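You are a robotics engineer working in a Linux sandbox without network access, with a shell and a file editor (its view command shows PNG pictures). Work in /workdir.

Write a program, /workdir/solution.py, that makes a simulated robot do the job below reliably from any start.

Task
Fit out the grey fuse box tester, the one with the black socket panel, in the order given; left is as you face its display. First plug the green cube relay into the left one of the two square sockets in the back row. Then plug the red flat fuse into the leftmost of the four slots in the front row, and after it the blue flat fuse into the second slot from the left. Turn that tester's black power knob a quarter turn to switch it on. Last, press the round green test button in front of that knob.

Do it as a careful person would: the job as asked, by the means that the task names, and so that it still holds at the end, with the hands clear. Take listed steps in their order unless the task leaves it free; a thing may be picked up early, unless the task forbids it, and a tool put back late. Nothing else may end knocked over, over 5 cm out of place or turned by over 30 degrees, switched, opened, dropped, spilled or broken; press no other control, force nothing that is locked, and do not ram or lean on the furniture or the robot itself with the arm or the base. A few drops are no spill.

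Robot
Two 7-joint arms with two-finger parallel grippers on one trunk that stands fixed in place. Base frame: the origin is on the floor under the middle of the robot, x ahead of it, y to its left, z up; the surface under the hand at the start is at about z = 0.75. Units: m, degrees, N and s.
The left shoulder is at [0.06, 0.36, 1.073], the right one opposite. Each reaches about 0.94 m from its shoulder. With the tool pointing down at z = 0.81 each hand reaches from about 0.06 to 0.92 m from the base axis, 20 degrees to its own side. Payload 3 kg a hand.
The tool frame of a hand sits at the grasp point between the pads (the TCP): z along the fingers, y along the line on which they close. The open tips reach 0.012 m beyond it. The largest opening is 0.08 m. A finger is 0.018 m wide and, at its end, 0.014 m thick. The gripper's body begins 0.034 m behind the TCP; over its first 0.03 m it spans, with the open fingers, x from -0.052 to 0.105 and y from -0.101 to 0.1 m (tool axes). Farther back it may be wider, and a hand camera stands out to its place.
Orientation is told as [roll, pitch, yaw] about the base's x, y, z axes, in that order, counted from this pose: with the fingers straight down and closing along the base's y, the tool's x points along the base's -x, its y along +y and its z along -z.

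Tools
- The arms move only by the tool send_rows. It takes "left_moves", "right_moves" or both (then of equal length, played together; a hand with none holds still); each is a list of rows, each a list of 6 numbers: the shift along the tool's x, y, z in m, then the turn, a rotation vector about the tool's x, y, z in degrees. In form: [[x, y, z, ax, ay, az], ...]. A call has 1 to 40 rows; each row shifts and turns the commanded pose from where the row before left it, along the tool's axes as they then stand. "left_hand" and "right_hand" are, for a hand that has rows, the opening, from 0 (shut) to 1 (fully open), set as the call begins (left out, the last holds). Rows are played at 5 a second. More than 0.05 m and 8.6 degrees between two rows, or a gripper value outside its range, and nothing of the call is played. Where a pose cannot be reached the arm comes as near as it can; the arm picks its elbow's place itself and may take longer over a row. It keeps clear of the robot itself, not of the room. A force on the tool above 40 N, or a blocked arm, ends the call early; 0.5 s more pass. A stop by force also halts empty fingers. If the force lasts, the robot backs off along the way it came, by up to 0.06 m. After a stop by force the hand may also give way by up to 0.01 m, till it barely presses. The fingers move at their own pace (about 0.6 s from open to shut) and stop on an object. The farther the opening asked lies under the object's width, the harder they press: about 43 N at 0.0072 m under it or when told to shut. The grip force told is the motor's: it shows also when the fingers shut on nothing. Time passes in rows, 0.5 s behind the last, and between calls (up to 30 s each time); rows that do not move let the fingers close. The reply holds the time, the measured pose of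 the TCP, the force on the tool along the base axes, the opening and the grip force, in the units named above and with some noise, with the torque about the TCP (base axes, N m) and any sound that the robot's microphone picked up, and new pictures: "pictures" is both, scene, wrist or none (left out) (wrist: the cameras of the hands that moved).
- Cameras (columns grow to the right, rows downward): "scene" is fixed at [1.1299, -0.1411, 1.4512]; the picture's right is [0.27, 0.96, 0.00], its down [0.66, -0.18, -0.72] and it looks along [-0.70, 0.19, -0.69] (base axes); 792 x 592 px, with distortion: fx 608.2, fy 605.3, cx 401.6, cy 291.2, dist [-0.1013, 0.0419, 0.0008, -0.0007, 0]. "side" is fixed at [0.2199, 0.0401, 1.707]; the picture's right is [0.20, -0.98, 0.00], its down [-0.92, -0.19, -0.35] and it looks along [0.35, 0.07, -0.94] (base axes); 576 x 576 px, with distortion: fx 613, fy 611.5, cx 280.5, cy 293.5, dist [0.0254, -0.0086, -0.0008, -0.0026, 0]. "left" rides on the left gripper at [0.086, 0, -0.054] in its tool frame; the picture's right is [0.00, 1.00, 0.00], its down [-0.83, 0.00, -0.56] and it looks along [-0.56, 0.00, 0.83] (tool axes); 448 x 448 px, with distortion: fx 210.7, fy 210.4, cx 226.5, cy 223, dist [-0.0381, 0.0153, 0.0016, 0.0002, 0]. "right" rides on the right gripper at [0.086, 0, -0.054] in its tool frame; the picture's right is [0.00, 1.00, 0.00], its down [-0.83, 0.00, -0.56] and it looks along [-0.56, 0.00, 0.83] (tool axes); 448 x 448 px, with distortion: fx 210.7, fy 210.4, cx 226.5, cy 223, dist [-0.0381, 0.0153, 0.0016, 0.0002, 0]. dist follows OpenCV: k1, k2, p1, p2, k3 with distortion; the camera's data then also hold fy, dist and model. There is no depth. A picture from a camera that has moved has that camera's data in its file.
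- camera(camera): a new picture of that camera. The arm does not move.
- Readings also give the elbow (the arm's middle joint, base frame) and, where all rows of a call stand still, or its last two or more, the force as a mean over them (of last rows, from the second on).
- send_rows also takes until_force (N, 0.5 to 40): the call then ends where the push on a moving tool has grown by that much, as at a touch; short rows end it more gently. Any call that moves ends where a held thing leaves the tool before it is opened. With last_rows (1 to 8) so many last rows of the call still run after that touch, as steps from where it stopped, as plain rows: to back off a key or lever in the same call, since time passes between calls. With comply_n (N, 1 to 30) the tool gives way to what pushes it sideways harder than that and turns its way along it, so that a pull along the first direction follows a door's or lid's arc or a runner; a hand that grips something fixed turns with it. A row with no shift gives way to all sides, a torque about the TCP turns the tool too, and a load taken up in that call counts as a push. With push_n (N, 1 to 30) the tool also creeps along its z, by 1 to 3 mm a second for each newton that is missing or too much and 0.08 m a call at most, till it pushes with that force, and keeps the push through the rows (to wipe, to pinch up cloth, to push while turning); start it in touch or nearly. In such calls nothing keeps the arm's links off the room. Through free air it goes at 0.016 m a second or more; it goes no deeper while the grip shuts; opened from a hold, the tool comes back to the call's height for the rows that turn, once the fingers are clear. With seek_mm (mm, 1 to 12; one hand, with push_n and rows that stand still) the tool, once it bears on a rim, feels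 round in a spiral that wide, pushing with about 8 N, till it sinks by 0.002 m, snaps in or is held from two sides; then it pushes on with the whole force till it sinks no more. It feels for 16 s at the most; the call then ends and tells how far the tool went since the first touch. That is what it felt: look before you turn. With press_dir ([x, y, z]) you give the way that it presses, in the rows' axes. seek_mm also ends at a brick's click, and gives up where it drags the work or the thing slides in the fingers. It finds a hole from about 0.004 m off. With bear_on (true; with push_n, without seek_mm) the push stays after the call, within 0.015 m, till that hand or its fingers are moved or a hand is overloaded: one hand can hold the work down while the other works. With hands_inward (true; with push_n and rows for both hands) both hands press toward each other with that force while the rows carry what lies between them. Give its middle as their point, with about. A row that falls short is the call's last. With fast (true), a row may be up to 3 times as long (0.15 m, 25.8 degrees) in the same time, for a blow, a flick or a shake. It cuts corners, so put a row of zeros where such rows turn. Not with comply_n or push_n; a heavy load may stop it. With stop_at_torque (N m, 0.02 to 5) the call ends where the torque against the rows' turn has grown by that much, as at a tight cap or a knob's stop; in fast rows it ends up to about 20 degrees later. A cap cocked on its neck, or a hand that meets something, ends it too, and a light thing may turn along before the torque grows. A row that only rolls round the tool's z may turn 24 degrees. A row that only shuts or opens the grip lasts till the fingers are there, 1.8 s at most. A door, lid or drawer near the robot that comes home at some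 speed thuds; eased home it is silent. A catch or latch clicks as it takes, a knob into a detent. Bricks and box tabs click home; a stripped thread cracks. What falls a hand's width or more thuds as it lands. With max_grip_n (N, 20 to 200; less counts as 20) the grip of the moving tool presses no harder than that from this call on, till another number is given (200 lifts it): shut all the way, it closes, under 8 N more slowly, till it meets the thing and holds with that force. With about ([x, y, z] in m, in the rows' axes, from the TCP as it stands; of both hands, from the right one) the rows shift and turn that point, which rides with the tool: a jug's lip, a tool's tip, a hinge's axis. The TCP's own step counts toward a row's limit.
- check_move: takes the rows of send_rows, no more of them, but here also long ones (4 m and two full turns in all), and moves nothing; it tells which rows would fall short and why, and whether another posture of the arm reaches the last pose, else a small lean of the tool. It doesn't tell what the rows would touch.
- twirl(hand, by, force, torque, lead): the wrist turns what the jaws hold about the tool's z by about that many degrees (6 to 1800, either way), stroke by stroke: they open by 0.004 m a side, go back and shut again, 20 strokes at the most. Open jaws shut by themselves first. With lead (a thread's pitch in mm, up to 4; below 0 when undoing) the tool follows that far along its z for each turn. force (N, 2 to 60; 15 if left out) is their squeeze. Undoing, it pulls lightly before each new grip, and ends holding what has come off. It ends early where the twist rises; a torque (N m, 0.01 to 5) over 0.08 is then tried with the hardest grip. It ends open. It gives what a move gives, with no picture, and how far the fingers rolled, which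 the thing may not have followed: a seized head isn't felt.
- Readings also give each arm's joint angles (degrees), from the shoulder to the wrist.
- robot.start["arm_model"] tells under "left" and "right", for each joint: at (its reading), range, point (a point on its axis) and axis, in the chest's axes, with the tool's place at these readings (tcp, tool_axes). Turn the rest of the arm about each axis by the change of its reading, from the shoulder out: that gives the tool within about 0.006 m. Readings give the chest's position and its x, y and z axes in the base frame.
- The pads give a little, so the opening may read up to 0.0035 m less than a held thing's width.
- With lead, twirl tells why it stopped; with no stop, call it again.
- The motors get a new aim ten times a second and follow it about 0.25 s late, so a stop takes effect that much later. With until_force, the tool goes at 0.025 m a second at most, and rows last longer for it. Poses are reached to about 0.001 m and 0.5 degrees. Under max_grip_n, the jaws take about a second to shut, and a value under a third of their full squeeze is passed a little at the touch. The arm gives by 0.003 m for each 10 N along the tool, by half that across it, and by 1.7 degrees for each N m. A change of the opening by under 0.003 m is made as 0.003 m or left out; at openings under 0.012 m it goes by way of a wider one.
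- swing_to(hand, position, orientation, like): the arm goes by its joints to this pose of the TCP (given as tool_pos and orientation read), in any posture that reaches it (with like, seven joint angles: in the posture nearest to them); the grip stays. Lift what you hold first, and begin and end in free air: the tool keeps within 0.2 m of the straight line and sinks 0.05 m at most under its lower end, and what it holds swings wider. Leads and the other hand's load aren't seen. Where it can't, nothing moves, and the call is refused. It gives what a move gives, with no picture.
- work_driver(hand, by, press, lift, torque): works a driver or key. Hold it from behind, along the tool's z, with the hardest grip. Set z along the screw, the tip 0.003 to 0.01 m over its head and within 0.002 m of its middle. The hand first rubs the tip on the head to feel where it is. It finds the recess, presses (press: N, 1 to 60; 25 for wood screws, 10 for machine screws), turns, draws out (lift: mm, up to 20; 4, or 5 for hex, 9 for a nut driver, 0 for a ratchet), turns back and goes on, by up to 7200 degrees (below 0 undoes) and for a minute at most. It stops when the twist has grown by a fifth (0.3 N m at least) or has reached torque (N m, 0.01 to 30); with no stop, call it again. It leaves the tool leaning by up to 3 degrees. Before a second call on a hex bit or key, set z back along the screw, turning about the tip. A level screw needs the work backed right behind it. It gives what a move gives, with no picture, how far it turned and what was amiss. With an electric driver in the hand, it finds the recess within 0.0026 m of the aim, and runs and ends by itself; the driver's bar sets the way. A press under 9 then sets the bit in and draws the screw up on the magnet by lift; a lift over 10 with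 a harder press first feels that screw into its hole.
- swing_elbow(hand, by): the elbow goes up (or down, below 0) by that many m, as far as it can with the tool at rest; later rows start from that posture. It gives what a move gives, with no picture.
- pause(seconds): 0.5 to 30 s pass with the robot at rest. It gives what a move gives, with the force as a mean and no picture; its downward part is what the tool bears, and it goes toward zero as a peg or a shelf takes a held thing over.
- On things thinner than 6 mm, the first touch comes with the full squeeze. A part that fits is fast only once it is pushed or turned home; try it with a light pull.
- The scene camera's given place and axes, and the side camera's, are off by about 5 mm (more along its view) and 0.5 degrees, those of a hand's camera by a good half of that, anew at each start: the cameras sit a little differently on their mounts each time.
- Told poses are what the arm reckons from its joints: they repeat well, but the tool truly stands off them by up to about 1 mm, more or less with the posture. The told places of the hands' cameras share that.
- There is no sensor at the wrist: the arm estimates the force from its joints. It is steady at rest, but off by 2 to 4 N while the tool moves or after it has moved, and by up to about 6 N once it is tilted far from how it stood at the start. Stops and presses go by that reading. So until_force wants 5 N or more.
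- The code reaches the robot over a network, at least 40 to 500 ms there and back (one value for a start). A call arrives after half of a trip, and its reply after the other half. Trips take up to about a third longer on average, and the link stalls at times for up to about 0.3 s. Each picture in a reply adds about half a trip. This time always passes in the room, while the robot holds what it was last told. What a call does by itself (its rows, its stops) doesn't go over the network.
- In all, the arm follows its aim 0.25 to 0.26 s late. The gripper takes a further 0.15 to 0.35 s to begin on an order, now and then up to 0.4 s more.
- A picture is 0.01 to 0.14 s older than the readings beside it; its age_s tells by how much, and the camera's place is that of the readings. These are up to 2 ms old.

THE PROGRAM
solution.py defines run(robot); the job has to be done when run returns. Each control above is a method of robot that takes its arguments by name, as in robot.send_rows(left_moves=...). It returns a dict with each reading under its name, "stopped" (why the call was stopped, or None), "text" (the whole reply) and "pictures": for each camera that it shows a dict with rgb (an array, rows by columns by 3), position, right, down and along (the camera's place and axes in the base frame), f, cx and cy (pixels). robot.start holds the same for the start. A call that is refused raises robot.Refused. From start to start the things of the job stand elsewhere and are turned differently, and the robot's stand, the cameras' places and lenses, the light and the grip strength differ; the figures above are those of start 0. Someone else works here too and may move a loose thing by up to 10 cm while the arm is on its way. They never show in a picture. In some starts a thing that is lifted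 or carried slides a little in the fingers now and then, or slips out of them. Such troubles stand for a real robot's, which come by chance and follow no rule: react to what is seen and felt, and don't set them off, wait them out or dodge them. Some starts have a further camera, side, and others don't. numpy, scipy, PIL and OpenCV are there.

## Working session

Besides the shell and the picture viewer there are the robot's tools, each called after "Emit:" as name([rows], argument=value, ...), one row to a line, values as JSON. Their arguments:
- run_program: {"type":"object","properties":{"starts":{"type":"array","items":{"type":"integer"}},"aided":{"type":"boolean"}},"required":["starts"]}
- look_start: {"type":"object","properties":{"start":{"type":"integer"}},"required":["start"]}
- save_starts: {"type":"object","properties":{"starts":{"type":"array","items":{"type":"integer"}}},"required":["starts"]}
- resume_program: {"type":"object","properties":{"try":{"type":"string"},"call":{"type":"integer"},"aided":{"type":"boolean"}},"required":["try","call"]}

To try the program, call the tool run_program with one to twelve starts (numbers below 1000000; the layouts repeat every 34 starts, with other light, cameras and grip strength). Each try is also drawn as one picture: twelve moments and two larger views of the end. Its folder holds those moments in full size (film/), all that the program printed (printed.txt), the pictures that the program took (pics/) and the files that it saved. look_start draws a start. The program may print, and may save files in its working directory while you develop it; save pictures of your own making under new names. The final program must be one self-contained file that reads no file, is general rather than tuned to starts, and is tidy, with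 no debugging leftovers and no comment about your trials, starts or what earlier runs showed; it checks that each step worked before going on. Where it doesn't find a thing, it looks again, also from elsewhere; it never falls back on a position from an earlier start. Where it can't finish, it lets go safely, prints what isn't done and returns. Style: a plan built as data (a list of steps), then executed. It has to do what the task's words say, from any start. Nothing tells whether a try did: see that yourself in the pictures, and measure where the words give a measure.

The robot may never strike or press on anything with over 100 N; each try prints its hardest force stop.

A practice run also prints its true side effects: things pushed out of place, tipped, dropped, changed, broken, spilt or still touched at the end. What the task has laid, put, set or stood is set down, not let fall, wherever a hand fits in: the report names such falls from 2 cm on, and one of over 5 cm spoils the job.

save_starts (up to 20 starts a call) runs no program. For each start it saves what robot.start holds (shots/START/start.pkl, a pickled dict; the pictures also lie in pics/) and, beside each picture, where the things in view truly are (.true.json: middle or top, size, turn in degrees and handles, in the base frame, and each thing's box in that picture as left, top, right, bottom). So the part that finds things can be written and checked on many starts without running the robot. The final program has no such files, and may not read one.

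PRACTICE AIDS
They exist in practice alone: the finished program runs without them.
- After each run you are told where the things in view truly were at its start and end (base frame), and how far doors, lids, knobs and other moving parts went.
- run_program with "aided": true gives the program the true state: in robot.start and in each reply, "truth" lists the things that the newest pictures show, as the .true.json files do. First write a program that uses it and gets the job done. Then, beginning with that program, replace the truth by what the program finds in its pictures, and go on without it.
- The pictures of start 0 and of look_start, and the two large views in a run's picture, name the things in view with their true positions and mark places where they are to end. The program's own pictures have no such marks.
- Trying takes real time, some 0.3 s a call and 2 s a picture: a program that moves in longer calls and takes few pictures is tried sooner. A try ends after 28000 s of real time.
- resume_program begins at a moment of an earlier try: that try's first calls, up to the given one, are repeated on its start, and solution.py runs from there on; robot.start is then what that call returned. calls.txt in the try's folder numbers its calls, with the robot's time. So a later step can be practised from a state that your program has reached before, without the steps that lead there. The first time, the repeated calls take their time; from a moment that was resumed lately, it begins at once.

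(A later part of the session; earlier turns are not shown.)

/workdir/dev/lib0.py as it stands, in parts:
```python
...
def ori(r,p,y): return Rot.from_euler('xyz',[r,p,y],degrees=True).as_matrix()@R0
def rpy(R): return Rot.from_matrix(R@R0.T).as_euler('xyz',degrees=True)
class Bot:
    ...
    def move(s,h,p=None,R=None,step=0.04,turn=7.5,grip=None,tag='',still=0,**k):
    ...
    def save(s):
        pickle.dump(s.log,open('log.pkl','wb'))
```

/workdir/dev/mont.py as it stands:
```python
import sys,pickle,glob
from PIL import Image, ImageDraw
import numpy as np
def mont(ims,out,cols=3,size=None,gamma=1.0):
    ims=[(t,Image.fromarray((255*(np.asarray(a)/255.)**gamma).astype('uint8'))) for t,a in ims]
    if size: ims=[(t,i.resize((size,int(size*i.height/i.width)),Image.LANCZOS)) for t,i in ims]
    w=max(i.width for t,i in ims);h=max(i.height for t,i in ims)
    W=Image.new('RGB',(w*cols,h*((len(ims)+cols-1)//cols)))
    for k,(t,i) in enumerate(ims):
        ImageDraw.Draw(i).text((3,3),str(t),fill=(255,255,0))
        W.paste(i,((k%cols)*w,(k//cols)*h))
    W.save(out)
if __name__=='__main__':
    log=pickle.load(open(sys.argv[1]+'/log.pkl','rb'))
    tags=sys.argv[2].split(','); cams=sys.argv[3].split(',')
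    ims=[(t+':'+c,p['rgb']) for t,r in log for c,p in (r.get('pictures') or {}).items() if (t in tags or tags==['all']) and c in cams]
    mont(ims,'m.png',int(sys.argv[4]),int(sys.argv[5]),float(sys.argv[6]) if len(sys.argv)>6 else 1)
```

View /workdir/m.png

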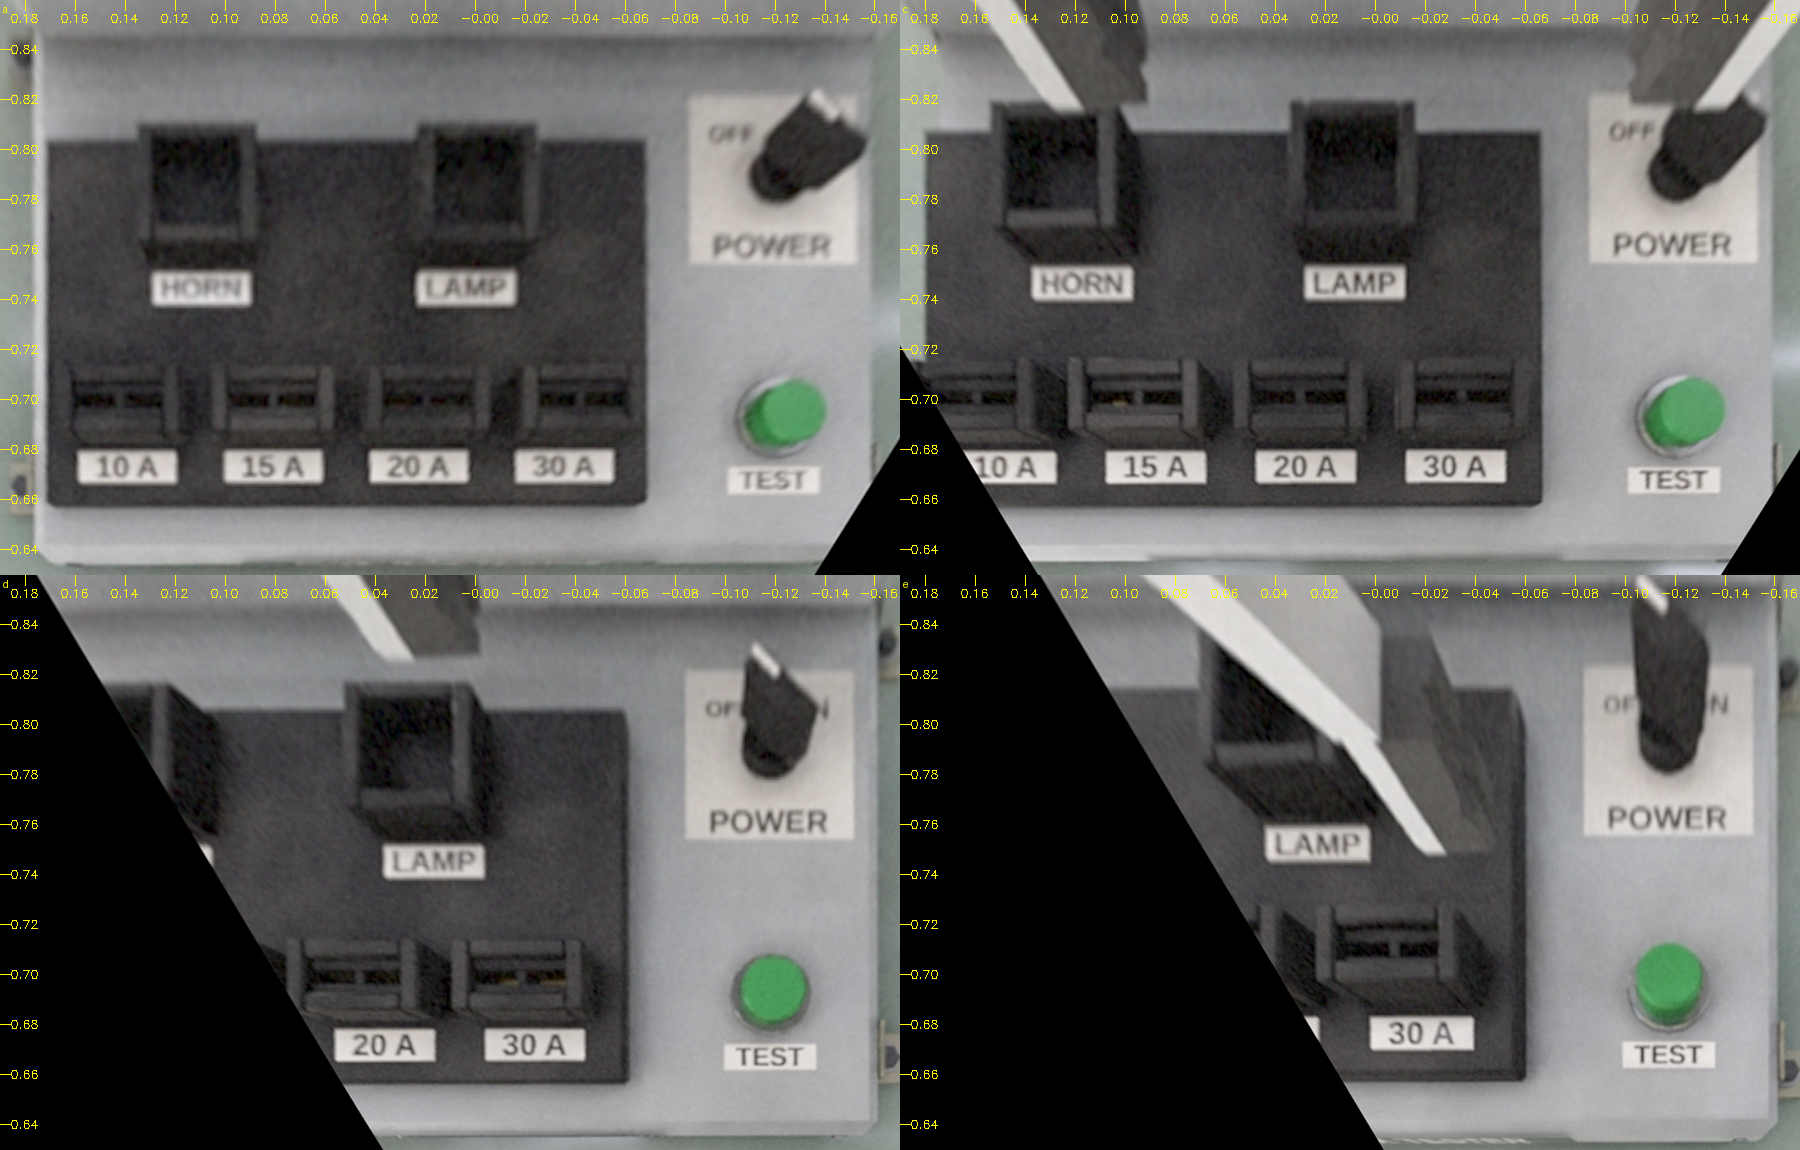

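```bash
cd /workdir; cat > dev/kin.py <<'E'
import numpy as np,pickle
from scipy.spatial.transform import Rotation as Rot
from lib0 import ori,rpy
class Arm:
    def __init__(s,st,h):
        m=st['arm_model'][h]; c=np.array(st['chest position'])
        s.at=np.array(m['at']);s.lo,s.hi=np.array(m['range']).T
        s.pt=np.array(m['point'])+c;s.ax=np.array(m['axis']);s.ax/=np.linalg.norm(s.ax,axis=1)[:,None]
        s.tcp=np.array(m['tcp'])+c;s.R=np.array(m['tool_axes']).T
    def fk(s,q):
        R=np.eye(3);t=np.zeros(3);P=[];A=[]
        Rs=Rot.from_rotvec(s.ax*np.radians(q-s.at)[:,None]).as_matrix()
        for i in range(7):
            P.append(R@s.pt[i]+t);A.append(R@s.ax[i])
            t=t+R@(s.pt[i]-Rs[i]@s.pt[i]);R=R@Rs[i]
        return R@s.tcp+t,R@s.R,np.array(P),np.array(A)
    def ik(s,p,R,q0,it=150,ref=None):
        q=np.array(q0,float)
        for k in range(it):
            pp,RR,P,A=s.fk(q)
            e=np.r_[p-pp,0.3*Rot.from_matrix(R@RR.T).as_rotvec()]
            J=np.vstack([np.cross(A,pp-P).T,0.3*A.T])
            Ji=J.T@np.linalg.inv(J@J.T+1e-4*np.eye(6))
            dq=Ji@e
            if ref is not None and k<it-20: dq+=0.1*(np.eye(7)-Ji@J)@np.radians(ref-q)
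            dq=np.degrees(dq); dq*=min(1,15/max(abs(dq).max(),1e-9))
            q=np.clip(q+dq,s.lo+3,s.hi-3)
        return q,np.linalg.norm(e),np.linalg.svd(J)[1][-1]
E
python3 - <<'E'
import sys;sys.path.insert(0,'dev')
from kin import *
np.set_printoptions(precision=0,suppress=True,linewidth=200)
st=pickle.load(open('shots/0/start.pkl','rb'))
log=pickle.load(open('runs/003_start0/log.pkl','rb'))
A={h:Arm(st,h) for h in('left','right')}
for t,r in log[::4]:
    p,R,_,_=A['left'].fk(np.array(r['left_joint angles']))
    print(t,1000*(p-r['left_tool_pos']),rpy(R),r['left_orientation'])
Rz=lambda a:Rot.from_euler('z',a,degrees=True).as_matrix()
for h in A:
  a=A[h]
  print(h)
  for name,R,ps in [('pick',Rz(-90)@ori(0,45,0),[(0.4,-0.137),(0.4,0.083),(0.5,-0.137),(0.5,0.083)]),('pickB',Rz(90)@ori(0,-30,0),[(0.4,-0.137),(0.4,0.083),(0.5,-0.137),(0.5,0.083)]),('ins',ori(0,-45,0),[(0.595,-0.017),(0.595,0.138),(0.695,-0.017),(0.695,0.138)])]:
    for p in ps:
        q,e,sv=a.ik(np.array([*p,0.765 if name!='ins' else 0.81]),R,a.at,ref=np.array([0,0,0,110,0,70,0]))
        print(name,p,q,'%.4f %.3f'%(e,sv),'elbow',np.round(a.fk(q)[2][3]*100),'wrist',np.round(a.fk(q)[2][5]*100))
E
```

```text
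start [ 0. -0.  1.] [-0. -0. -0.] [0.0, 0.0, 0.0]
c [0. 0. 1.] [-0. -0.  0.] [0.0, 0.0, 0.0]
g [-0. -0. -0.] [ -0. -40.   0.] [-0.2, -40.0, 0.3]
send_rows [-0.  0.  0.] [ 0.  0. -0.] [0.3, 0.0, -0.1]
send_rows [-0.  0.  0.] [ 28. -18. 154.] [28.4, -17.8, 153.6]Traceback (most recent call last):
  File "<stdin>", line 8, in <module>
KeyError: 'left_joint angles'
```

```bash
cd /workdir; python3 - <<'E'
import sys;sys.path.insert(0,'dev')
from kin import *
np.set_printoptions(precision=0,suppress=True,linewidth=200)
st=pickle.load(open('shots/0/start.pkl','rb'))
log=pickle.load(open('runs/003_start0/log.pkl','rb'))
print({k:v for k,v in log[-1][1].items() if k!='pictures'})
A={h:Arm(st,h) for h in('left','right')}
Rz=lambda a:Rot.from_euler('z',a,degrees=True).as_matrix()
for h in A:
  a=A[h]
  print(h)
  for name,R,ps in [('pick',Rz(-90)@ori(0,45,0),[(0.4,-0.137),(0.4,0.083),(0.5,-0.137),(0.5,0.083)]),('pickB',Rz(90)@ori(0,-30,0),[(0.4,-0.137),(0.4,0.083),(0.5,-0.137),(0.5,0.083)]),('ins',ori(0,-45,0),[(0.595,-0.017),(0.595,0.138),(0.695,-0.017),(0.695,0.138)])]:
    for p in ps:
        q,e,sv=a.ik(np.array([*p,0.765 if name!='ins' else 0.81]),R,a.at,ref=np.array([0,0,0,110,0,70,0]))
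        print(name,p,q,'%.4f %.3f'%(e,sv),'elbow',np.round(a.fk(q)[2][3]*100),'wrist',np.round(a.fk(q)[2][5]*100))
E
```

```text
{'stopped': None, 'text': 'taken', 'taken': '', 'truth': [{'name': 'cube relay', 'centre': [0.53, 0.324, 0.768], 'size': [0.028, 0.028, 0.036], 'yaw': 135.0, 'tilt': 0, 'foot_top_z': [0.75, 0.786]}, {'name': 'fuse box tester horn relay socket', 'top': [0.772, 0.11, 0.79], 'size': [0.031, 0.031], 'yaw': -90.0}, {'name': 'flat-pin fuse', 'centre': [0.5, 0.083, 0.754], 'size': [0.029, 0.009, 0.034], 'yaw': -180.0, 'tilt': 90, 'foot_top_z': [0.75, 0.759]}, {'name': 'fuse box tester ten-amp slot', 'top': [0.695, 0.138, 0.79], 'size': [0.032, 0.012], 'yaw': -90.0}, {'name': 'flat-pin fuse', 'centre': [0.5, -0.037, 0.754], 'size': [0.029, 0.009, 0.034], 'yaw': -180.0, 'tilt': 90, 'foot_top_z': [0.75, 0.759]}, {'name': 'fuse box tester fifteen-amp slot', 'top': [0.695, 0.083, 0.79], 'size': [0.032, 0.012], 'yaw': -90.0}, {'name': 'fuse box tester power switch', 'centre': [0.79, -0.115, 0.793], 'handles': [[0.79, -0.115, 0.798]], 'moves': 'turns', 'axis': [0.0, 0.0, -1.0], 'pivot': [0.79, -0.115, 0.78], 'now': 0.0, 'shut_open': [0.0, 90.0]}, {'name': 'fuse box tester test button', 'centre': [0.695, -0.115, 0.786], 'handles': [[0.695, -0.115, 0.791]], 'moves': 'slides', 'axis': [0.0, 0.0, -1.0], 'now': -0.0, 'shut_open': [0.0, 0.005]}, {'name': 'flat-pin fuse', 'centre': [0.755, -0.236, 0.754], 'size': [0.029, 0.009, 0.034], 'yaw': -74.0, 'tilt': 90, 'foot_top_z': [0.75, 0.759]}, {'name': 'flat-pin fuse', 'centre': [0.755, -0.298, 0.754], 'size': [0.029, 0.009, 0.034], 'yaw': -103.0, 'tilt': 90, 'foot_top_z': [0.75, 0.759]}, {'name': 'wire bundle', 'centre': [0.67, -0.38, 0.758], 'size': [0.2, 0.016, 0.016], 'yaw': 179.0, 'tilt': 0, 'foot_top_z': [0.75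, 0.766]}, {'name': 'flat-pin fuse', 'centre': [0.805, -0.251, 0.754], 'size': [0.029, 0.009, 0.034], 'yaw': -106.0, 'tilt': 90, 'foot_top_z': [0.75, 0.759]}, {'name': 'flat-pin fuse', 'centre': [0.804, -0.288, 0.754], 'size': [0.029, 0.009, 0.034], 'yaw': -76.0, 'tilt': 90, 'foot_top_z': [0.75, 0.759]}, {'name': 'wire bundle', 'centre': [0.67, -0.43, 0.758], 'size': [0.2, 0.016, 0.016], 'yaw': -179.0, 'tilt': 0, 'foot_top_z': [0.75, 0.766]}]}
left
pick (0.4, -0.137) [ 56.  61.   9.  69. -26.  93. -17.] 0.0000 0.081 elbow [ 23.   9. 115.] wrist [ 37. -22.  97.]
pick (0.4, 0.083) [ 35.  36.  14. 120. -38.  69. -12.] 0.0000 0.145 elbow [ 25.  20. 128.] wrist [38. -0. 97.]
pick (0.5, -0.137) [ 57.  80.  -2.  34. -22. 104. -32.] 0.0000 0.016 elbow [ 24.   9. 105.] wrist [ 45. -23.  96.]
pick (0.5, 0.083) [ 34.  43.   9. 106. -39.  72. -21.] 0.0000 0.132 elbow [ 28.  19. 125.] wrist [47. -1. 97.]
pickB (0.4, -0.137) [109.  85. -71.  85.  56.  87. 116.] 0.0286 0.112 elbow [  3.   3. 108.] wrist [ 32. -20.  97.]
pickB (0.4, 0.083) [108.  52. -56. 130.  33.  49. 116.] 0.0011 0.145 elbow [  4.   8. 123.] wrist [32.  1. 96.]
pickB (0.5, -0.137) [ 91.  85. -68.  66.  50.  87. 116.] 0.0336 0.081 elbow [ 13.   4. 107.] wrist [ 43. -20.  97.]
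pickB (0.5, 0.083) [ 89.  54. -50. 116.  23.  50. 116.] 0.0011 0.135 elbow [ 13.   8. 122.] wrist [42.  1. 96.]
ins (0.595, -0.017) [  -6.   50.   48.  114. -118.   51.  116.] 0.0264 0.130 elbow [ 34.  33. 124.] wrist [48.  6. 99.]
ins (0.595, 0.138) [ -39.   53.   61.  130. -134.   51.  116.] 0.0011 0.133 elbow [ 32.  48. 123.] wrist [48. 22. 98.]
ins (0.695, -0.017) [ 71.  62. -41. 102.  23.  -5.  35.] 0.0000 0.098 elbow [ 21.   9. 117.] wrist [50.  3. 91.]
ins (0.695, 0.138) [ 44.  47. -17. 117.  31. -24.   3.] 0.0000 0.073 elbow [ 28.  18. 123.] wrist [49. 14. 89.]
right
pick (0.4, -0.137) [ 11.  23.  12. 147. 101.  38.  13.] 0.0000 0.102 elbow [ 25. -31. 133.] wrist [ 38. -22.  97.]
pick (0.4, 0.083) [ 33.  35.  17. 124. 116.  23.  22.] 0.0000 0.078 elbow [ 25. -21. 129.] wrist [37. -1. 97.]
pick (0.5, -0.137) [  6.  30.  13. 133.  86.  37.  26.] 0.0000 0.104 elbow [ 29. -32. 131.] wrist [ 46. -23.  97.]
pick (0.5, 0.083) [ 22.  43.  23. 112.  92.  21.  38.] 0.0000 0.072 elbow [ 30. -23. 125.] wrist [45. -1. 96.]
pickB (0.4, -0.137) [  24.   21.    7.  146.   98.   23. -154.] 0.0000 0.072 elbow [ 23. -27. 134.] wrist [ 36. -17.  98.]
pickB (0.4, 0.083) [ 11.  44.  30. 132. -33. -10. -27.] 0.0000 0.075 elbow [ 32. -27. 125.] wrist [36. -9. 90.]
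pickB (0.5, -0.137) [-38.  49.  47. 139. -35.   5. -57.] 0.0000 0.096 elbow [ 31. -48. 124.] wrist [ 43. -28.  92.]
pickB (0.5, 0.083) [ -0.  52.  38. 119. -27.   4. -41.] 0.0000 0.102 elbow [ 35. -31. 121.] wrist [44. -8. 91.]
ins (0.595, -0.017) [ -17.   53.   55.  118. -123.   54.  116.] 0.0165 0.136 elbow [ 35. -38. 123.] wrist [48. -9. 99.]
ins (0.595, 0.138) [ 52.  47.  -9.  95. -78.  26. 116.] 0.0033 0.087 elbow [ 25. -14. 123.] wrist [48.  6. 98.]
ins (0.695, -0.017) [ 68.  59. -37. 106.  27.  -9.  27.] 0.0000 0.088 elbow [ 22. -10. 118.] wrist [49. -6. 90.]
ins (0.695, 0.138) [ 71.  69. -42.  81.  -1.  11.  63.] 0.0000 0.115 elbow [ 21.  -8. 113.] wrist [52.  6. 93.]
```

```bash
cd /workdir; python3 - <<'E'
import sys;sys.path.insert(0,'dev')
from kin import *
np.set_printoptions(precision=0,suppress=True,linewidth=200)
st=pickle.load(open('shots/0/start.pkl','rb'))
A={h:Arm(st,h) for h in('left','right')}
rng=np.random.default_rng(0)
for h in A:
  a=A[h]
  for p in [(0.595,-0.017),(0.595,0.138),(0.695,0.138)]:
    print(h,p)
    S=[]
    for k in range(60):
        q0=rng.uniform([-100,0,-100,60,-150,-30,-180],[100,80,100,150,150,90,100])
        q,e,sv=a.ik(np.array([*p,0.81]),ori(0,-42,0),q0,it=50)
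        m=min((q-a.lo).min(),(a.hi-q).min())
        P=a.fk(q)[2]
        if e<1e-4 and m>8 and P[3][2]>1.0 and q[1]>0 and all(abs(q-x[0]).max()>25 for x in S): S.append((q,m,sv,P))
    for q,m,sv,P in sorted(S,key=lambda x:x[0][0]): print('  ',q,'margin %.0f sv %.3f'%(m,sv),'elbow',P[3]*100,'wrist',P[5]*100)
E
```

```text
left (0.595, -0.017)
   [ -22.   69.   66.  115. -126.   66.  108.] margin 11 sv 0.157 elbow [ 37.  40. 116.] wrist [48.  7. 98.]
   [ 67.  54. -20.  93. 120. -22. -68.] margin 11 sv 0.042 elbow [ 20.   9. 120.] wrist [ 43. -10.  94.]
   [ 73.  58. -33.  86. 156. -19. -99.] margin 8 sv 0.077 elbow [ 19.   8. 118.] wrist [ 47. -10.  97.]
   [  82.   65.  -58.   91. -131.  -20. -164.] margin 13 sv 0.063 elbow [ 17.   7. 117.] wrist [ 52.  -4. 102.]
   [ 82.  53. -50. 119. -30.  -8.  87.] margin 25 sv 0.091 elbow [ 16.   9. 122.] wrist [45.  7. 96.]
   [ 84.  54. -43. 120.  20.  -8.  41.] margin 25 sv 0.103 elbow [ 15.   8. 121.] wrist [41.  4. 92.]
   [ 91.  62. -46. 111.  76.   0.  -5.] margin 33 sv 0.040 elbow [ 11.   5. 117.] wrist [39. -2. 91.]
left (0.595, 0.138)
   [ -47.   67.   68.  131. -134.   59.  104.] margin 15 sv 0.145 elbow [ 32.  53. 117.] wrist [47. 22. 98.]
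   [  78.   50.  -46.  114.  155.    3. -102.] margin 9 sv 0.083 elbow [ 18.  10. 123.] wrist [47.  5. 98.]
   [ 89.  59. -54. 119. 135.  10. -71.] margin 29 sv 0.073 elbow [ 13.   6. 119.] wrist [43.  6. 94.]
left (0.695, 0.138)
   [ -38.   67.   62.  112. -128.   50.   97.] margin 22 sv 0.129 elbow [ 35.  49. 116.] wrist [56. 23. 97.]
   [ 36.  46.  -6. 112.  51. -23. -21.] margin 10 sv 0.048 elbow [ 30.  20. 123.] wrist [50. 11. 91.]
   [  54.   53.  -29.   93.  144.   -6. -104.] margin 20 sv 0.058 elbow [ 27.  15. 121.] wrist [57.  5. 98.]
   [ 55.  50. -38. 119. -13. -19.  51.] margin 14 sv 0.098 elbow [ 27.  16. 123.] wrist [52. 21. 93.]
   [ 60.  56. -51. 114. -44. -21.  86.] margin 12 sv 0.067 elbow [ 26.  14. 121.] wrist [55. 23. 96.]
   [ 81.  71. -57. 106. 116.  17. -48.] margin 28 sv 0.066 elbow [ 18.   6. 113.] wrist [51.  7. 92.]
right (0.595, -0.017)
   [ -31.   77.   72.  120. -132.   71.  103.] margin 16 sv 0.165 elbow [ 37. -45. 112.] wrist [ 47. -10.  98.]
   [ 75.  52. -29. 106. 101. -13. -44.] margin 20 sv 0.015 elbow [ 18.  -9. 121.] wrist [41.  4. 92.]
   [ 75.  55. -34.  96. 141. -13. -85.] margin 20 sv 0.063 elbow [ 18.  -9. 120.] wrist [45.  7. 96.]
   [ 77.  51. -33. 118.  60. -13.  -1.] margin 20 sv 0.041 elbow [ 17.  -9. 122.] wrist [39. -2. 90.]
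   [  79.   57.  -54.   99. -130.  -13. -173.] margin 20 sv 0.058 elbow [ 18.  -9. 120.] wrist [ 52.  -1. 102.]
   [ 81.  51. -41. 125.  19. -13.  39.] margin 20 sv 0.100 elbow [ 16.  -9. 122.] wrist [41. -7. 92.]
   [ 83.  53. -54. 123. -35. -13.  91.] margin 20 sv 0.085 elbow [ 16.  -9. 122.] wrist [ 46. -10.  96.]
right (0.595, 0.138)
   [   2.   68.   59.   95. -115.   64.  108.] margin 11 sv 0.142 elbow [ 37. -28. 115.] wrist [48.  5. 98.]
   [ 61.  48. -20.  96. -62.  19. 107.] margin 12 sv 0.081 elbow [ 23. -12. 123.] wrist [48.  5. 98.]
   [ 79.  55. -40. 100. -26.   9.  85.] margin 34 sv 0.101 elbow [ 17.  -8. 120.] wrist [45.  5. 96.]
   [ 86.  60. -45. 101.   1.   7.  65.] margin 39 sv 0.133 elbow [ 14.  -6. 118.] wrist [43.  6. 94.]
   [ 95.  72. -54.  98.  46.  13.  34.] margin 27 sv 0.097 elbow [ 10.  -4. 113.] wrist [40.  9. 91.]
   [103.  86. -66.  95.  72.  25.  21.] margin 13 sv 0.093 elbow [  6.  -3. 106.] wrist [40. 11. 91.]
right (0.695, 0.138)
   [ 15.  66.  38.  74. -98.  47.  98.] margin 21 sv 0.105 elbow [ 35. -23. 114.] wrist [57.  5. 97.]
   [ 35.  58.   6.  75. -72.  30.  96.] margin 23 sv 0.090 elbow [ 31. -17. 117.] wrist [56.  5. 97.]
   [ 61.  62. -29.  80. -25.  15.  75.] margin 37 sv 0.096 elbow [ 25. -11. 116.] wrist [54.  5. 95.]
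   [ 75.  72. -46.  80.  23.  15.  44.] margin 27 sv 0.105 elbow [ 20.  -7. 111.] wrist [51.  8. 92.]
   [ 82.  83. -59.  77.  53.  22.  29.] margin 16 sv 0.092 elbow [ 17.  -5. 107.] wrist [50. 10. 91.]
```

```bash
cd /workdir; cat > dev/e2.py <<'E'
Rz=lambda a:Rot.from_euler('z',a,degrees=True).as_matrix()
def run(robot):
    b=Bot(robot)
    b.move('left',[0.5,0.45,1.1])
    h='right'
    b.move(h,[0.45,-0.25,0.85],grip=0.5)
    for tilt in (0,20,35,45,50,55,60,65):
        R=Rz(-90)@ori(0,tilt,0)
        b.move(h,[0.5,-0.15,0.80],R)
        b.move(h,[0.5,-0.15,0.785 if tilt>45 else 0.772],R,still=2)
        b.move(h,[0.5,-0.15,0.752],R,step=0.001,until_force=6,tag='touch%d'%tilt,pictures='both')
        b.move(h,[0.5,-0.15,0.80],R)
    b.move(h,[0.5,-0.25,0.85],ori(0,0,0))
    b.move(h,[0.5,-0.3,0.85],Rz(90)@ori(0,0,0))
    for tilt in (25,35,45):
        R=Rz(90)@ori(0,-tilt,0)
        b.move(h,[0.55,-0.15,0.83],R)
        b.move(h,[0.55,-0.15,0.752],R,step=0.002,until_force=6,tag='ctouch%d'%tilt,pictures='both')
        b.move(h,[0.55,-0.15,0.83],R)
    b.save()
E
cat dev/lib0.py dev/e2.py > solution.py
```

```text
(no output)
```

Emit:
run_program(starts=[0])

```text
start 0: the program ran to its end; ended at 107 s after 45 calls; force stops 0; side effects: none; picture: runs/004_start0/film.png
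truly, at the start (base frame, m): cube relay middle [0.53, 0.324, 0.768], turned 135.0 degrees; fuse box tester horn relay socket top [0.772, 0.11, 0.79], turned -90.0 degrees; flat-pin fuse middle [0.5, 0.083, 0.754], turned -180.0 degrees; fuse box tester ten-amp slot top [0.695, 0.138, 0.79], turned -90.0 degrees; flat-pin fuse middle [0.5, -0.037, 0.754], turned -180.0 degrees; fuse box tester fifteen-amp slot top [0.695, 0.083, 0.79], turned -90.0 degrees; fuse box tester power switch middle [0.79, -0.115, 0.793], turned to 0.0 degrees (shut 0.0, open 90.0); fuse box tester test button middle [0.695, -0.115, 0.786], slid to -0.0 (shut 0.0, open 0.005); flat-pin fuse middle [0.755, -0.236, 0.754], turned -74.0 degrees; flat-pin fuse middle [0.755, -0.298, 0.754], turned -103.0 degrees; wire bundle middle [0.67, -0.38, 0.758], turned 179.0 degrees; flat-pin fuse middle [0.805, -0.251, 0.754], turned -106.0 degrees; flat-pin fuse middle [0.804, -0.288, 0.754], turned -76.0 degrees; wire bundle middle [0.67, -0.43, 0.758], turned -179.0 degrees; cube relay middle [0.901, -0.241, 0.768], turned -179.0 degrees; wire bundle middle [0.67, -0.48, 0.758], turned -179.0 degrees
truly, at the end (base frame, m): cube relay middle [0.53, 0.324, 0.768], turned 135.0 degrees; fuse box tester horn relay socket top [0.772, 0.11, 0.79], turned -90.0 degrees; flat-pin fuse middle [0.5, 0.083, 0.754], turned -180.0 degrees; fuse box tester ten-amp slot top [0.695, 0.138, 0.79], turned -90.0 degrees; flat-pin fuse middle [0.5, -0.037, 0.754], turned -180.0 degrees; fuse box tester fifteen-amp slot top [0.695, 0.083, 0.79], turned -90.0 degrees; fuse box tester power switch middle [0.79, -0.115, 0.793], turned to 0.0 degrees (shut 0.0, open 90.0); fuse box tester test button middle [0.695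, -0.115, 0.786], slid to -0.0 (shut 0.0, open 0.005); flat-pin fuse middle [0.755, -0.236, 0.754], turned -74.0 degrees; flat-pin fuse middle [0.755, -0.298, 0.754], turned -103.0 degrees; wire bundle middle [0.67, -0.38, 0.758], turned 179.0 degrees; flat-pin fuse middle [0.805, -0.251, 0.754], turned -106.0 degrees; flat-pin fuse middle [0.804, -0.288, 0.754], turned -76.0 degrees; wire bundle middle [0.67, -0.43, 0.758], turned -179.0 degrees; wire bundle middle [0.67, -0.48, 0.758], turned -179.0 degrees; cube relay middle [0.901, -0.241, 0.768], turned -179.0 degrees
truly, parts that move: fuse box tester power switch turns from 0 (shut) to 90 (open) degrees: 0 at the start, 0 to 0 on the way, 0 at the end; fuse box tester test button slides from 0 (shut) to 5 (open) mm: -0 at the start, -0 to -0 on the way, -0 at the end; continuity tester test button slides from 0 (shut) to 5 (open) mm: -0 at the start, -0 to -0 on the way, -0 at the end
rce on the tool changed by as much as was asked; the commanded pose now lies on the row's line, as far along as the tool got"]
 t 86.8 right [0.5488, -0.15, 0.8294] [0.3, -25.0, 89.6] F [1.1, 0.2, 1.0] M [-0.11, -0.21, 0.0] gap 0.04 gf 0.0 J [-19.2, 26.5, 38.7, 134.7, 24.9, 18.8, -97.5] stop None ["right joints allow a turn about the tool's z of: [240.0, -170.0]"]
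 t 88.2 right [0.5506, -0.1498, 0.8306] [-0.2, -34.7, 90.3] F [0.3, -0.1, 1.3] M [-0.04, -0.15, 0.08] gap 0.04 gf 0.0 J [-31.9, 32.5, 49.4, 134.5, 32.8, 18.5, -109.9] stop None ["right joints allow a turn about the tool's z of: [250.0, -170.0]"]
ctouch35 t 96.3 right [0.5508, -0.1487, 0.7651] [-0.3, -35.2, 90.4] F [0.5, -1.7, 1.0] M [0.05, -0.11, 0.08] gap 0.04 gf 0.1 J [-28.2, 43.7, 44.8, 131.3, 30.0, 11.7, -113.2] stop stopped in row 37 (right hand): the force on the tool changed by as much as was asked; the commanded pose now lies on the row's line, as far along as the tool got ["right joints allow a turn about the tool's z of: [260.0, -160.0]", "stopped in row 37 (right hand): the force on the tool changed by as much as was asked; the commanded pose now lies on the row's line, as far along as the tool got"]
 t 97.9 right [0.5503, -0.1508, 0.8293] [0.3, -35.2, 89.4] F [0.7, -0.9, 0.1] M [0.13, -0.05, 0.21] gap 0.04 gf 0.1 J [-33.3, 33.4, 50.4, 134.7, 31.9, 18.1, -109.2] stop None ["right joints allow a turn about the tool's z of: [250.0, -170.0]"]
 t 99.3 right [0.55, -0.1498, 0.8309] [0.2, -45.0, 89.9] F [0.5, -0.1, 0.1] M [-0.02, -0.31, 0.26] gap 0.04 gf 0.0 J [-43.1, 41.1, 57.6, 134.3, 35.5, 19.3, -118.2] stop None ["right joints allow a turn about the tool's z of: [250.0, -160.0]"]
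ctouch45 t 105.4 right [0.5498, -0.1495, 0.7824] [0.2, -44.9, 89.9] F [0.3, -1.6, 1.4] M [-0.12, -0.12, 0.21] gap 0.04 gf 0.1 J [-39.3, 48.6, 52.9, 131.9, 33.2, 15.0, -120.8] stop stopped in row 26 (right hand): the force on the tool changed by as much as was asked; the commanded pose now lies on the row's line, as far along as the tool got ["right joints allow a turn about the tool's z of: [260.0, -160.0]", "stopped in row 26 (right hand): the force on the tool changed by as much as was asked; the commanded pose now lies on the row's line, as far along as the tool got"]
 t 107.0 right [0.5495, -0.1505, 0.8299] [0.2, -44.9, 89.9] F [0.3, -0.8, 0.8] M [-0.08, 0.05, 0.01] gap 0.04 gf 0.2 J [-43.5, 41.6, 57.8, 134.5, 34.4, 18.9, -117.5] stop None ["right joints allow a turn about the tool's z of: [260.0, -160.0]"]
```

```bash
cd /workdir; grep -E "touch" runs/004_start0/printed.txt | cut -c1-230; python3 dev/mont.py runs/004_start0 touch0,touch45,touch55,touch65,ctouch35,ctouch45 scene 3 660 0.7
```

```text
touch0 t 12.7 right [0.5009, -0.1506, 0.7623] [-0.1, 0.3, -89.8] F [1.2, 0.6, 1.2] M [-0.25, 0.09, 0.11] gap 0.04 gf 0.0 J [36.9, 27.6, -9.0, 136.9, 15.9, 16.3, 103.4] stop stopped in row 13 (right hand): the force on the tool cha
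touch20 t 20.1 right [0.5002, -0.1495, 0.7645] [0.0, 19.9, -89.7] F [1.4, -0.8, 1.8] M [0.12, 0.03, 0.17] gap 0.04 gf 0.1 J [9.7, 27.9, 16.4, 136.8, 52.5, 13.4, 62.4] stop stopped in row 12 (right hand): the force on the tool chan
touch35 t 27.2 right [0.5002, -0.1499, 0.7653] [-0.2, 34.9, -90.2] F [0.2, -1.4, 1.3] M [-0.08, -0.13, 0.33] gap 0.04 gf 0.1 J [-2.8, 30.0, 24.0, 134.6, 73.8, 22.4, 36.9] stop stopped in row 11 (right hand): the force on the tool 
touch45 t 33.8 right [0.5, -0.1509, 0.765] [-0.2, 45.0, -90.2] F [0.4, -1.5, 2.0] M [-0.04, -0.15, 0.07] gap 0.04 gf 0.0 J [-8.1, 31.8, 24.6, 133.7, 79.9, 31.7, 26.9] stop stopped in row 9 (right hand): the force on the tool chang
touch50 t 43.6 right [0.5002, -0.1504, 0.7646] [-0.2, 50.0, -90.0] F [-0.6, -0.1, 1.3] M [-0.06, -0.27, 0.18] gap 0.04 gf 0.1 J [-10.2, 33.1, 24.4, 133.2, 81.5, 36.5, 23.3] stop stopped in row 26 (right hand): the force on the too
touch55 t 52.6 right [0.4997, -0.1509, 0.7664] [-0.1, 54.7, -90.2] F [0.3, -1.0, 2.0] M [-0.24, -0.11, 0.24] gap 0.04 gf 0.2 J [-12.2, 34.1, 24.3, 132.9, 82.5, 41.2, 20.6] stop stopped in row 21 (right hand): the force on the tool
touch60 t 60.4 right [0.4997, -0.1501, 0.7725] [0.0, 59.7, -90.0] F [-0.4, -0.5, 2.4] M [-0.34, -0.18, 0.11] gap 0.04 gf 0.0 J [-14.3, 34.9, 24.2, 132.7, 82.9, 46.2, 18.6] stop stopped in row 15 (right hand): the force on the tool
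touch65 t 67.1 right [0.4987, -0.1503, 0.7782] [-0.5, 64.8, -90.5] F [-1.0, -0.1, 1.8] M [-0.14, -0.09, -0.01] gap 0.04 gf 0.0 J [-16.4, 36.0, 24.2, 132.5, 82.7, 51.3, 17.2] stop stopped in row 10 (right hand): the force on the to
ctouch25 t 85.3 right [0.5514, -0.1496, 0.7649] [-0.3, -25.3, 90.0] F [0.7, -0.4, 1.0] M [-0.05, -0.02, 0.22] gap 0.04 gf 0.1 J [-15.8, 37.4, 34.7, 131.7, 23.2, 11.3, -100.5] stop stopped in row 35 (right hand): the force on the t
ctouch35 t 96.3 right [0.5508, -0.1487, 0.7651] [-0.3, -35.2, 90.4] F [0.5, -1.7, 1.0] M [0.05, -0.11, 0.08] gap 0.04 gf 0.1 J [-28.2, 43.7, 44.8, 131.3, 30.0, 11.7, -113.2] stop stopped in row 37 (right hand): the force on the to
ctouch45 t 105.4 right [0.5498, -0.1495, 0.7824] [0.2, -44.9, 89.9] F [0.3, -1.6, 1.4] M [-0.12, -0.12, 0.21] gap 0.04 gf 0.1 J [-39.3, 48.6, 52.9, 131.9, 33.2, 15.0, -120.8] stop stopped in row 26 (right hand): the force on the t
```

View /workdir/m.png

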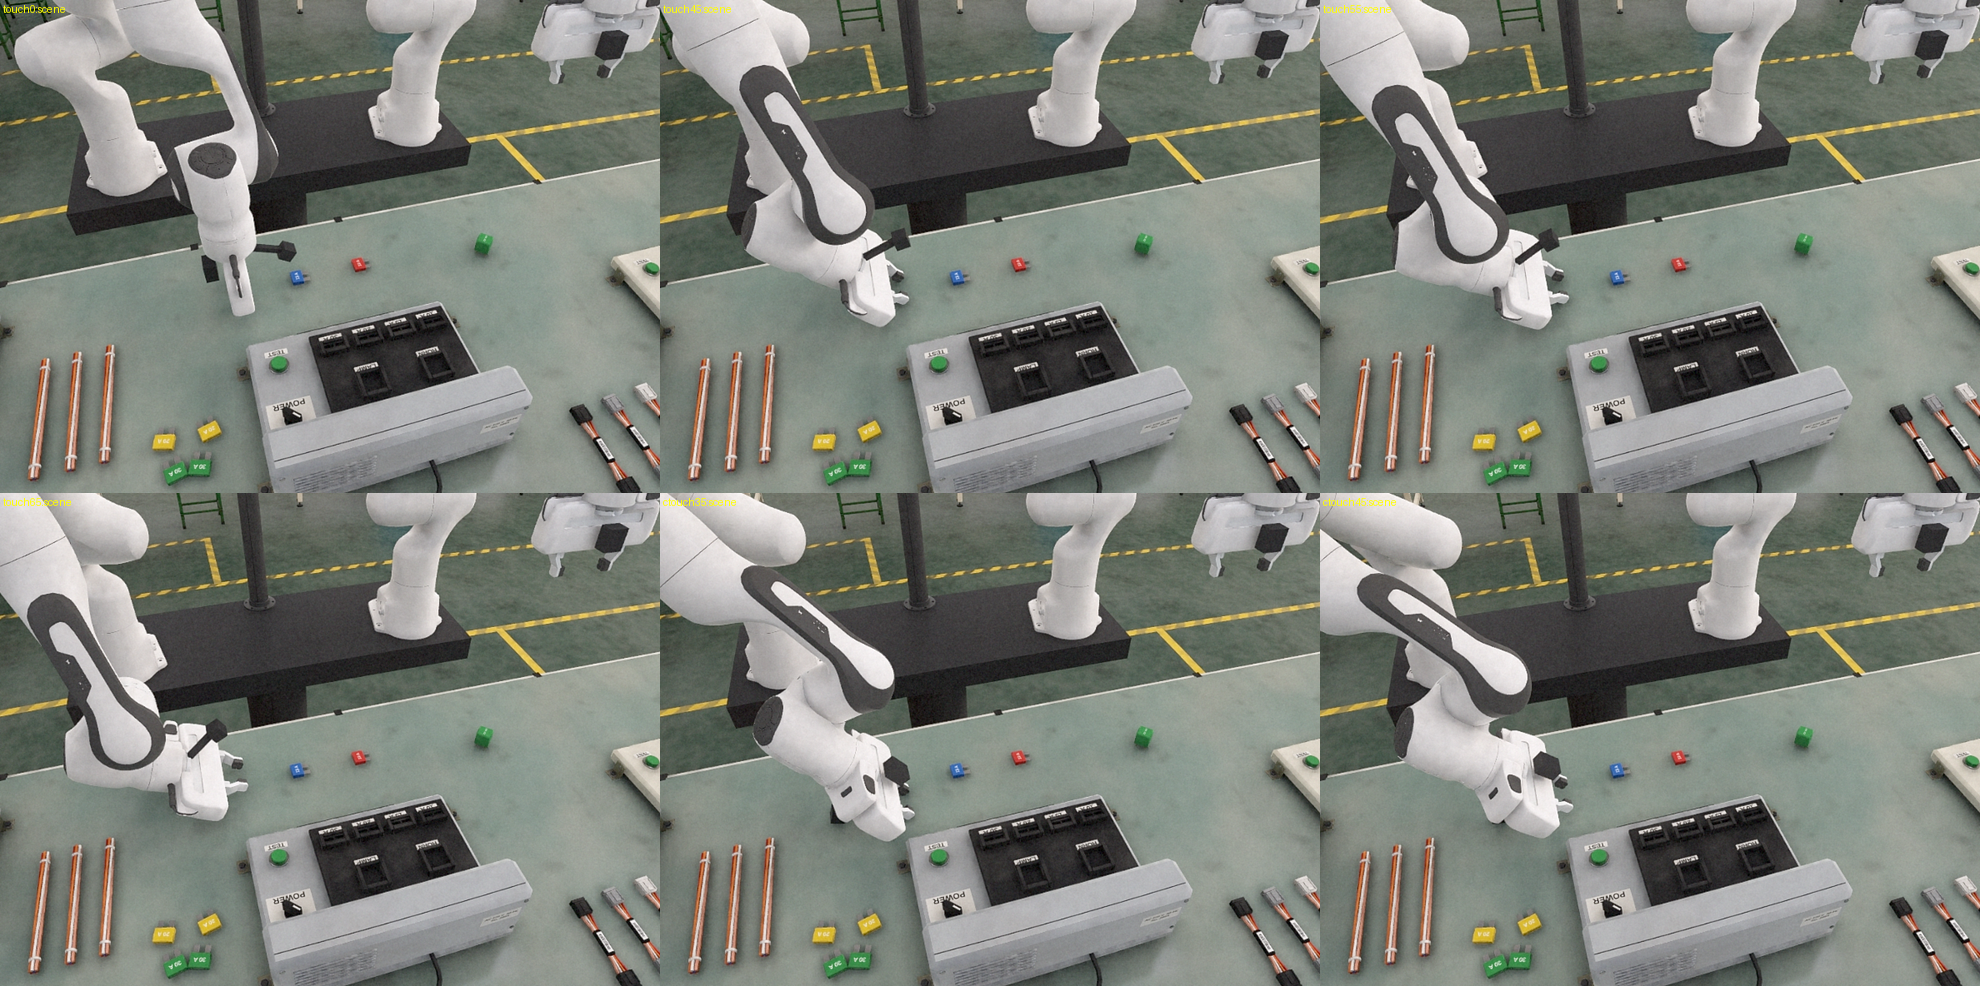

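```bash
cd /workdir; cat > dev/e3.py <<'E'
Rz=lambda a:Rot.from_euler('z',a,degrees=True).as_matrix()
CAM=np.array([0.086,0,-0.054]); AX=np.array([-0.5615,0,0.8275])
def view(b,h,target,dist,R,tag,**k):
    p=np.array(target)-R@(CAM+AX*dist)
    b.move(h,p,R,pictures='wrist',tag=tag,still=2,**k)
def run(robot):
    b=Bot(robot)
    T={t['name']:t for t in robot.start['truth']}
    S=np.array(T['fuse box tester horn relay socket']['top'])
    C=S+[-0.06,-0.055,0]
    b.move('right',[0.45,-0.45,1.1])
    h='left'
    for i,(yaw,tilt,d) in enumerate([(0,0,.2),(0,20,.2),(50,10,.2),(-50,10,.2),(-100,0,.22),(-130,-15,.22),(0,-15,.2)]):
        view(b,h,C,d,Rz(yaw)@ori(0,tilt,0),'L%d'%i)
    view(b,h,S+[-0.077,0.0,0],.17,ori(0,30,0),'Lslot')
    b.move(h,[0.45,0.45,1.1],ori(0,0,0))
    h='right'
    for i,(yaw,tilt,d) in enumerate([(0,0,.2),(0,20,.2),(-50,10,.2),(50,10,.2),(100,0,.22),(130,-15,.22),(0,-15,.2)]):
        view(b,h,C,d,Rz(yaw)@ori(0,tilt,0),'R%d'%i)
    K=S+[0.018,-0.225,0]
    for i,(yaw,tilt,d) in enumerate([(0,0,.2),(45,10,.2),(90,10,.2),(-45,0,.2)]):
        view(b,h,K,d,Rz(yaw)@ori(0,tilt,0),'K%d'%i)
    F=S+[-0.272,-0.147,-0.031]
    for i,(yaw,tilt,d) in enumerate([(0,0,.13),(-90,10,.13),(-90,40,.13),(0,30,.13)]):
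        view(b,h,F,d,Rz(yaw)@ori(0,tilt,0),'F%d'%i)
    b.save()
E
cat dev/lib0.py dev/e3.py > solution.py
```

```text
(no output)
```

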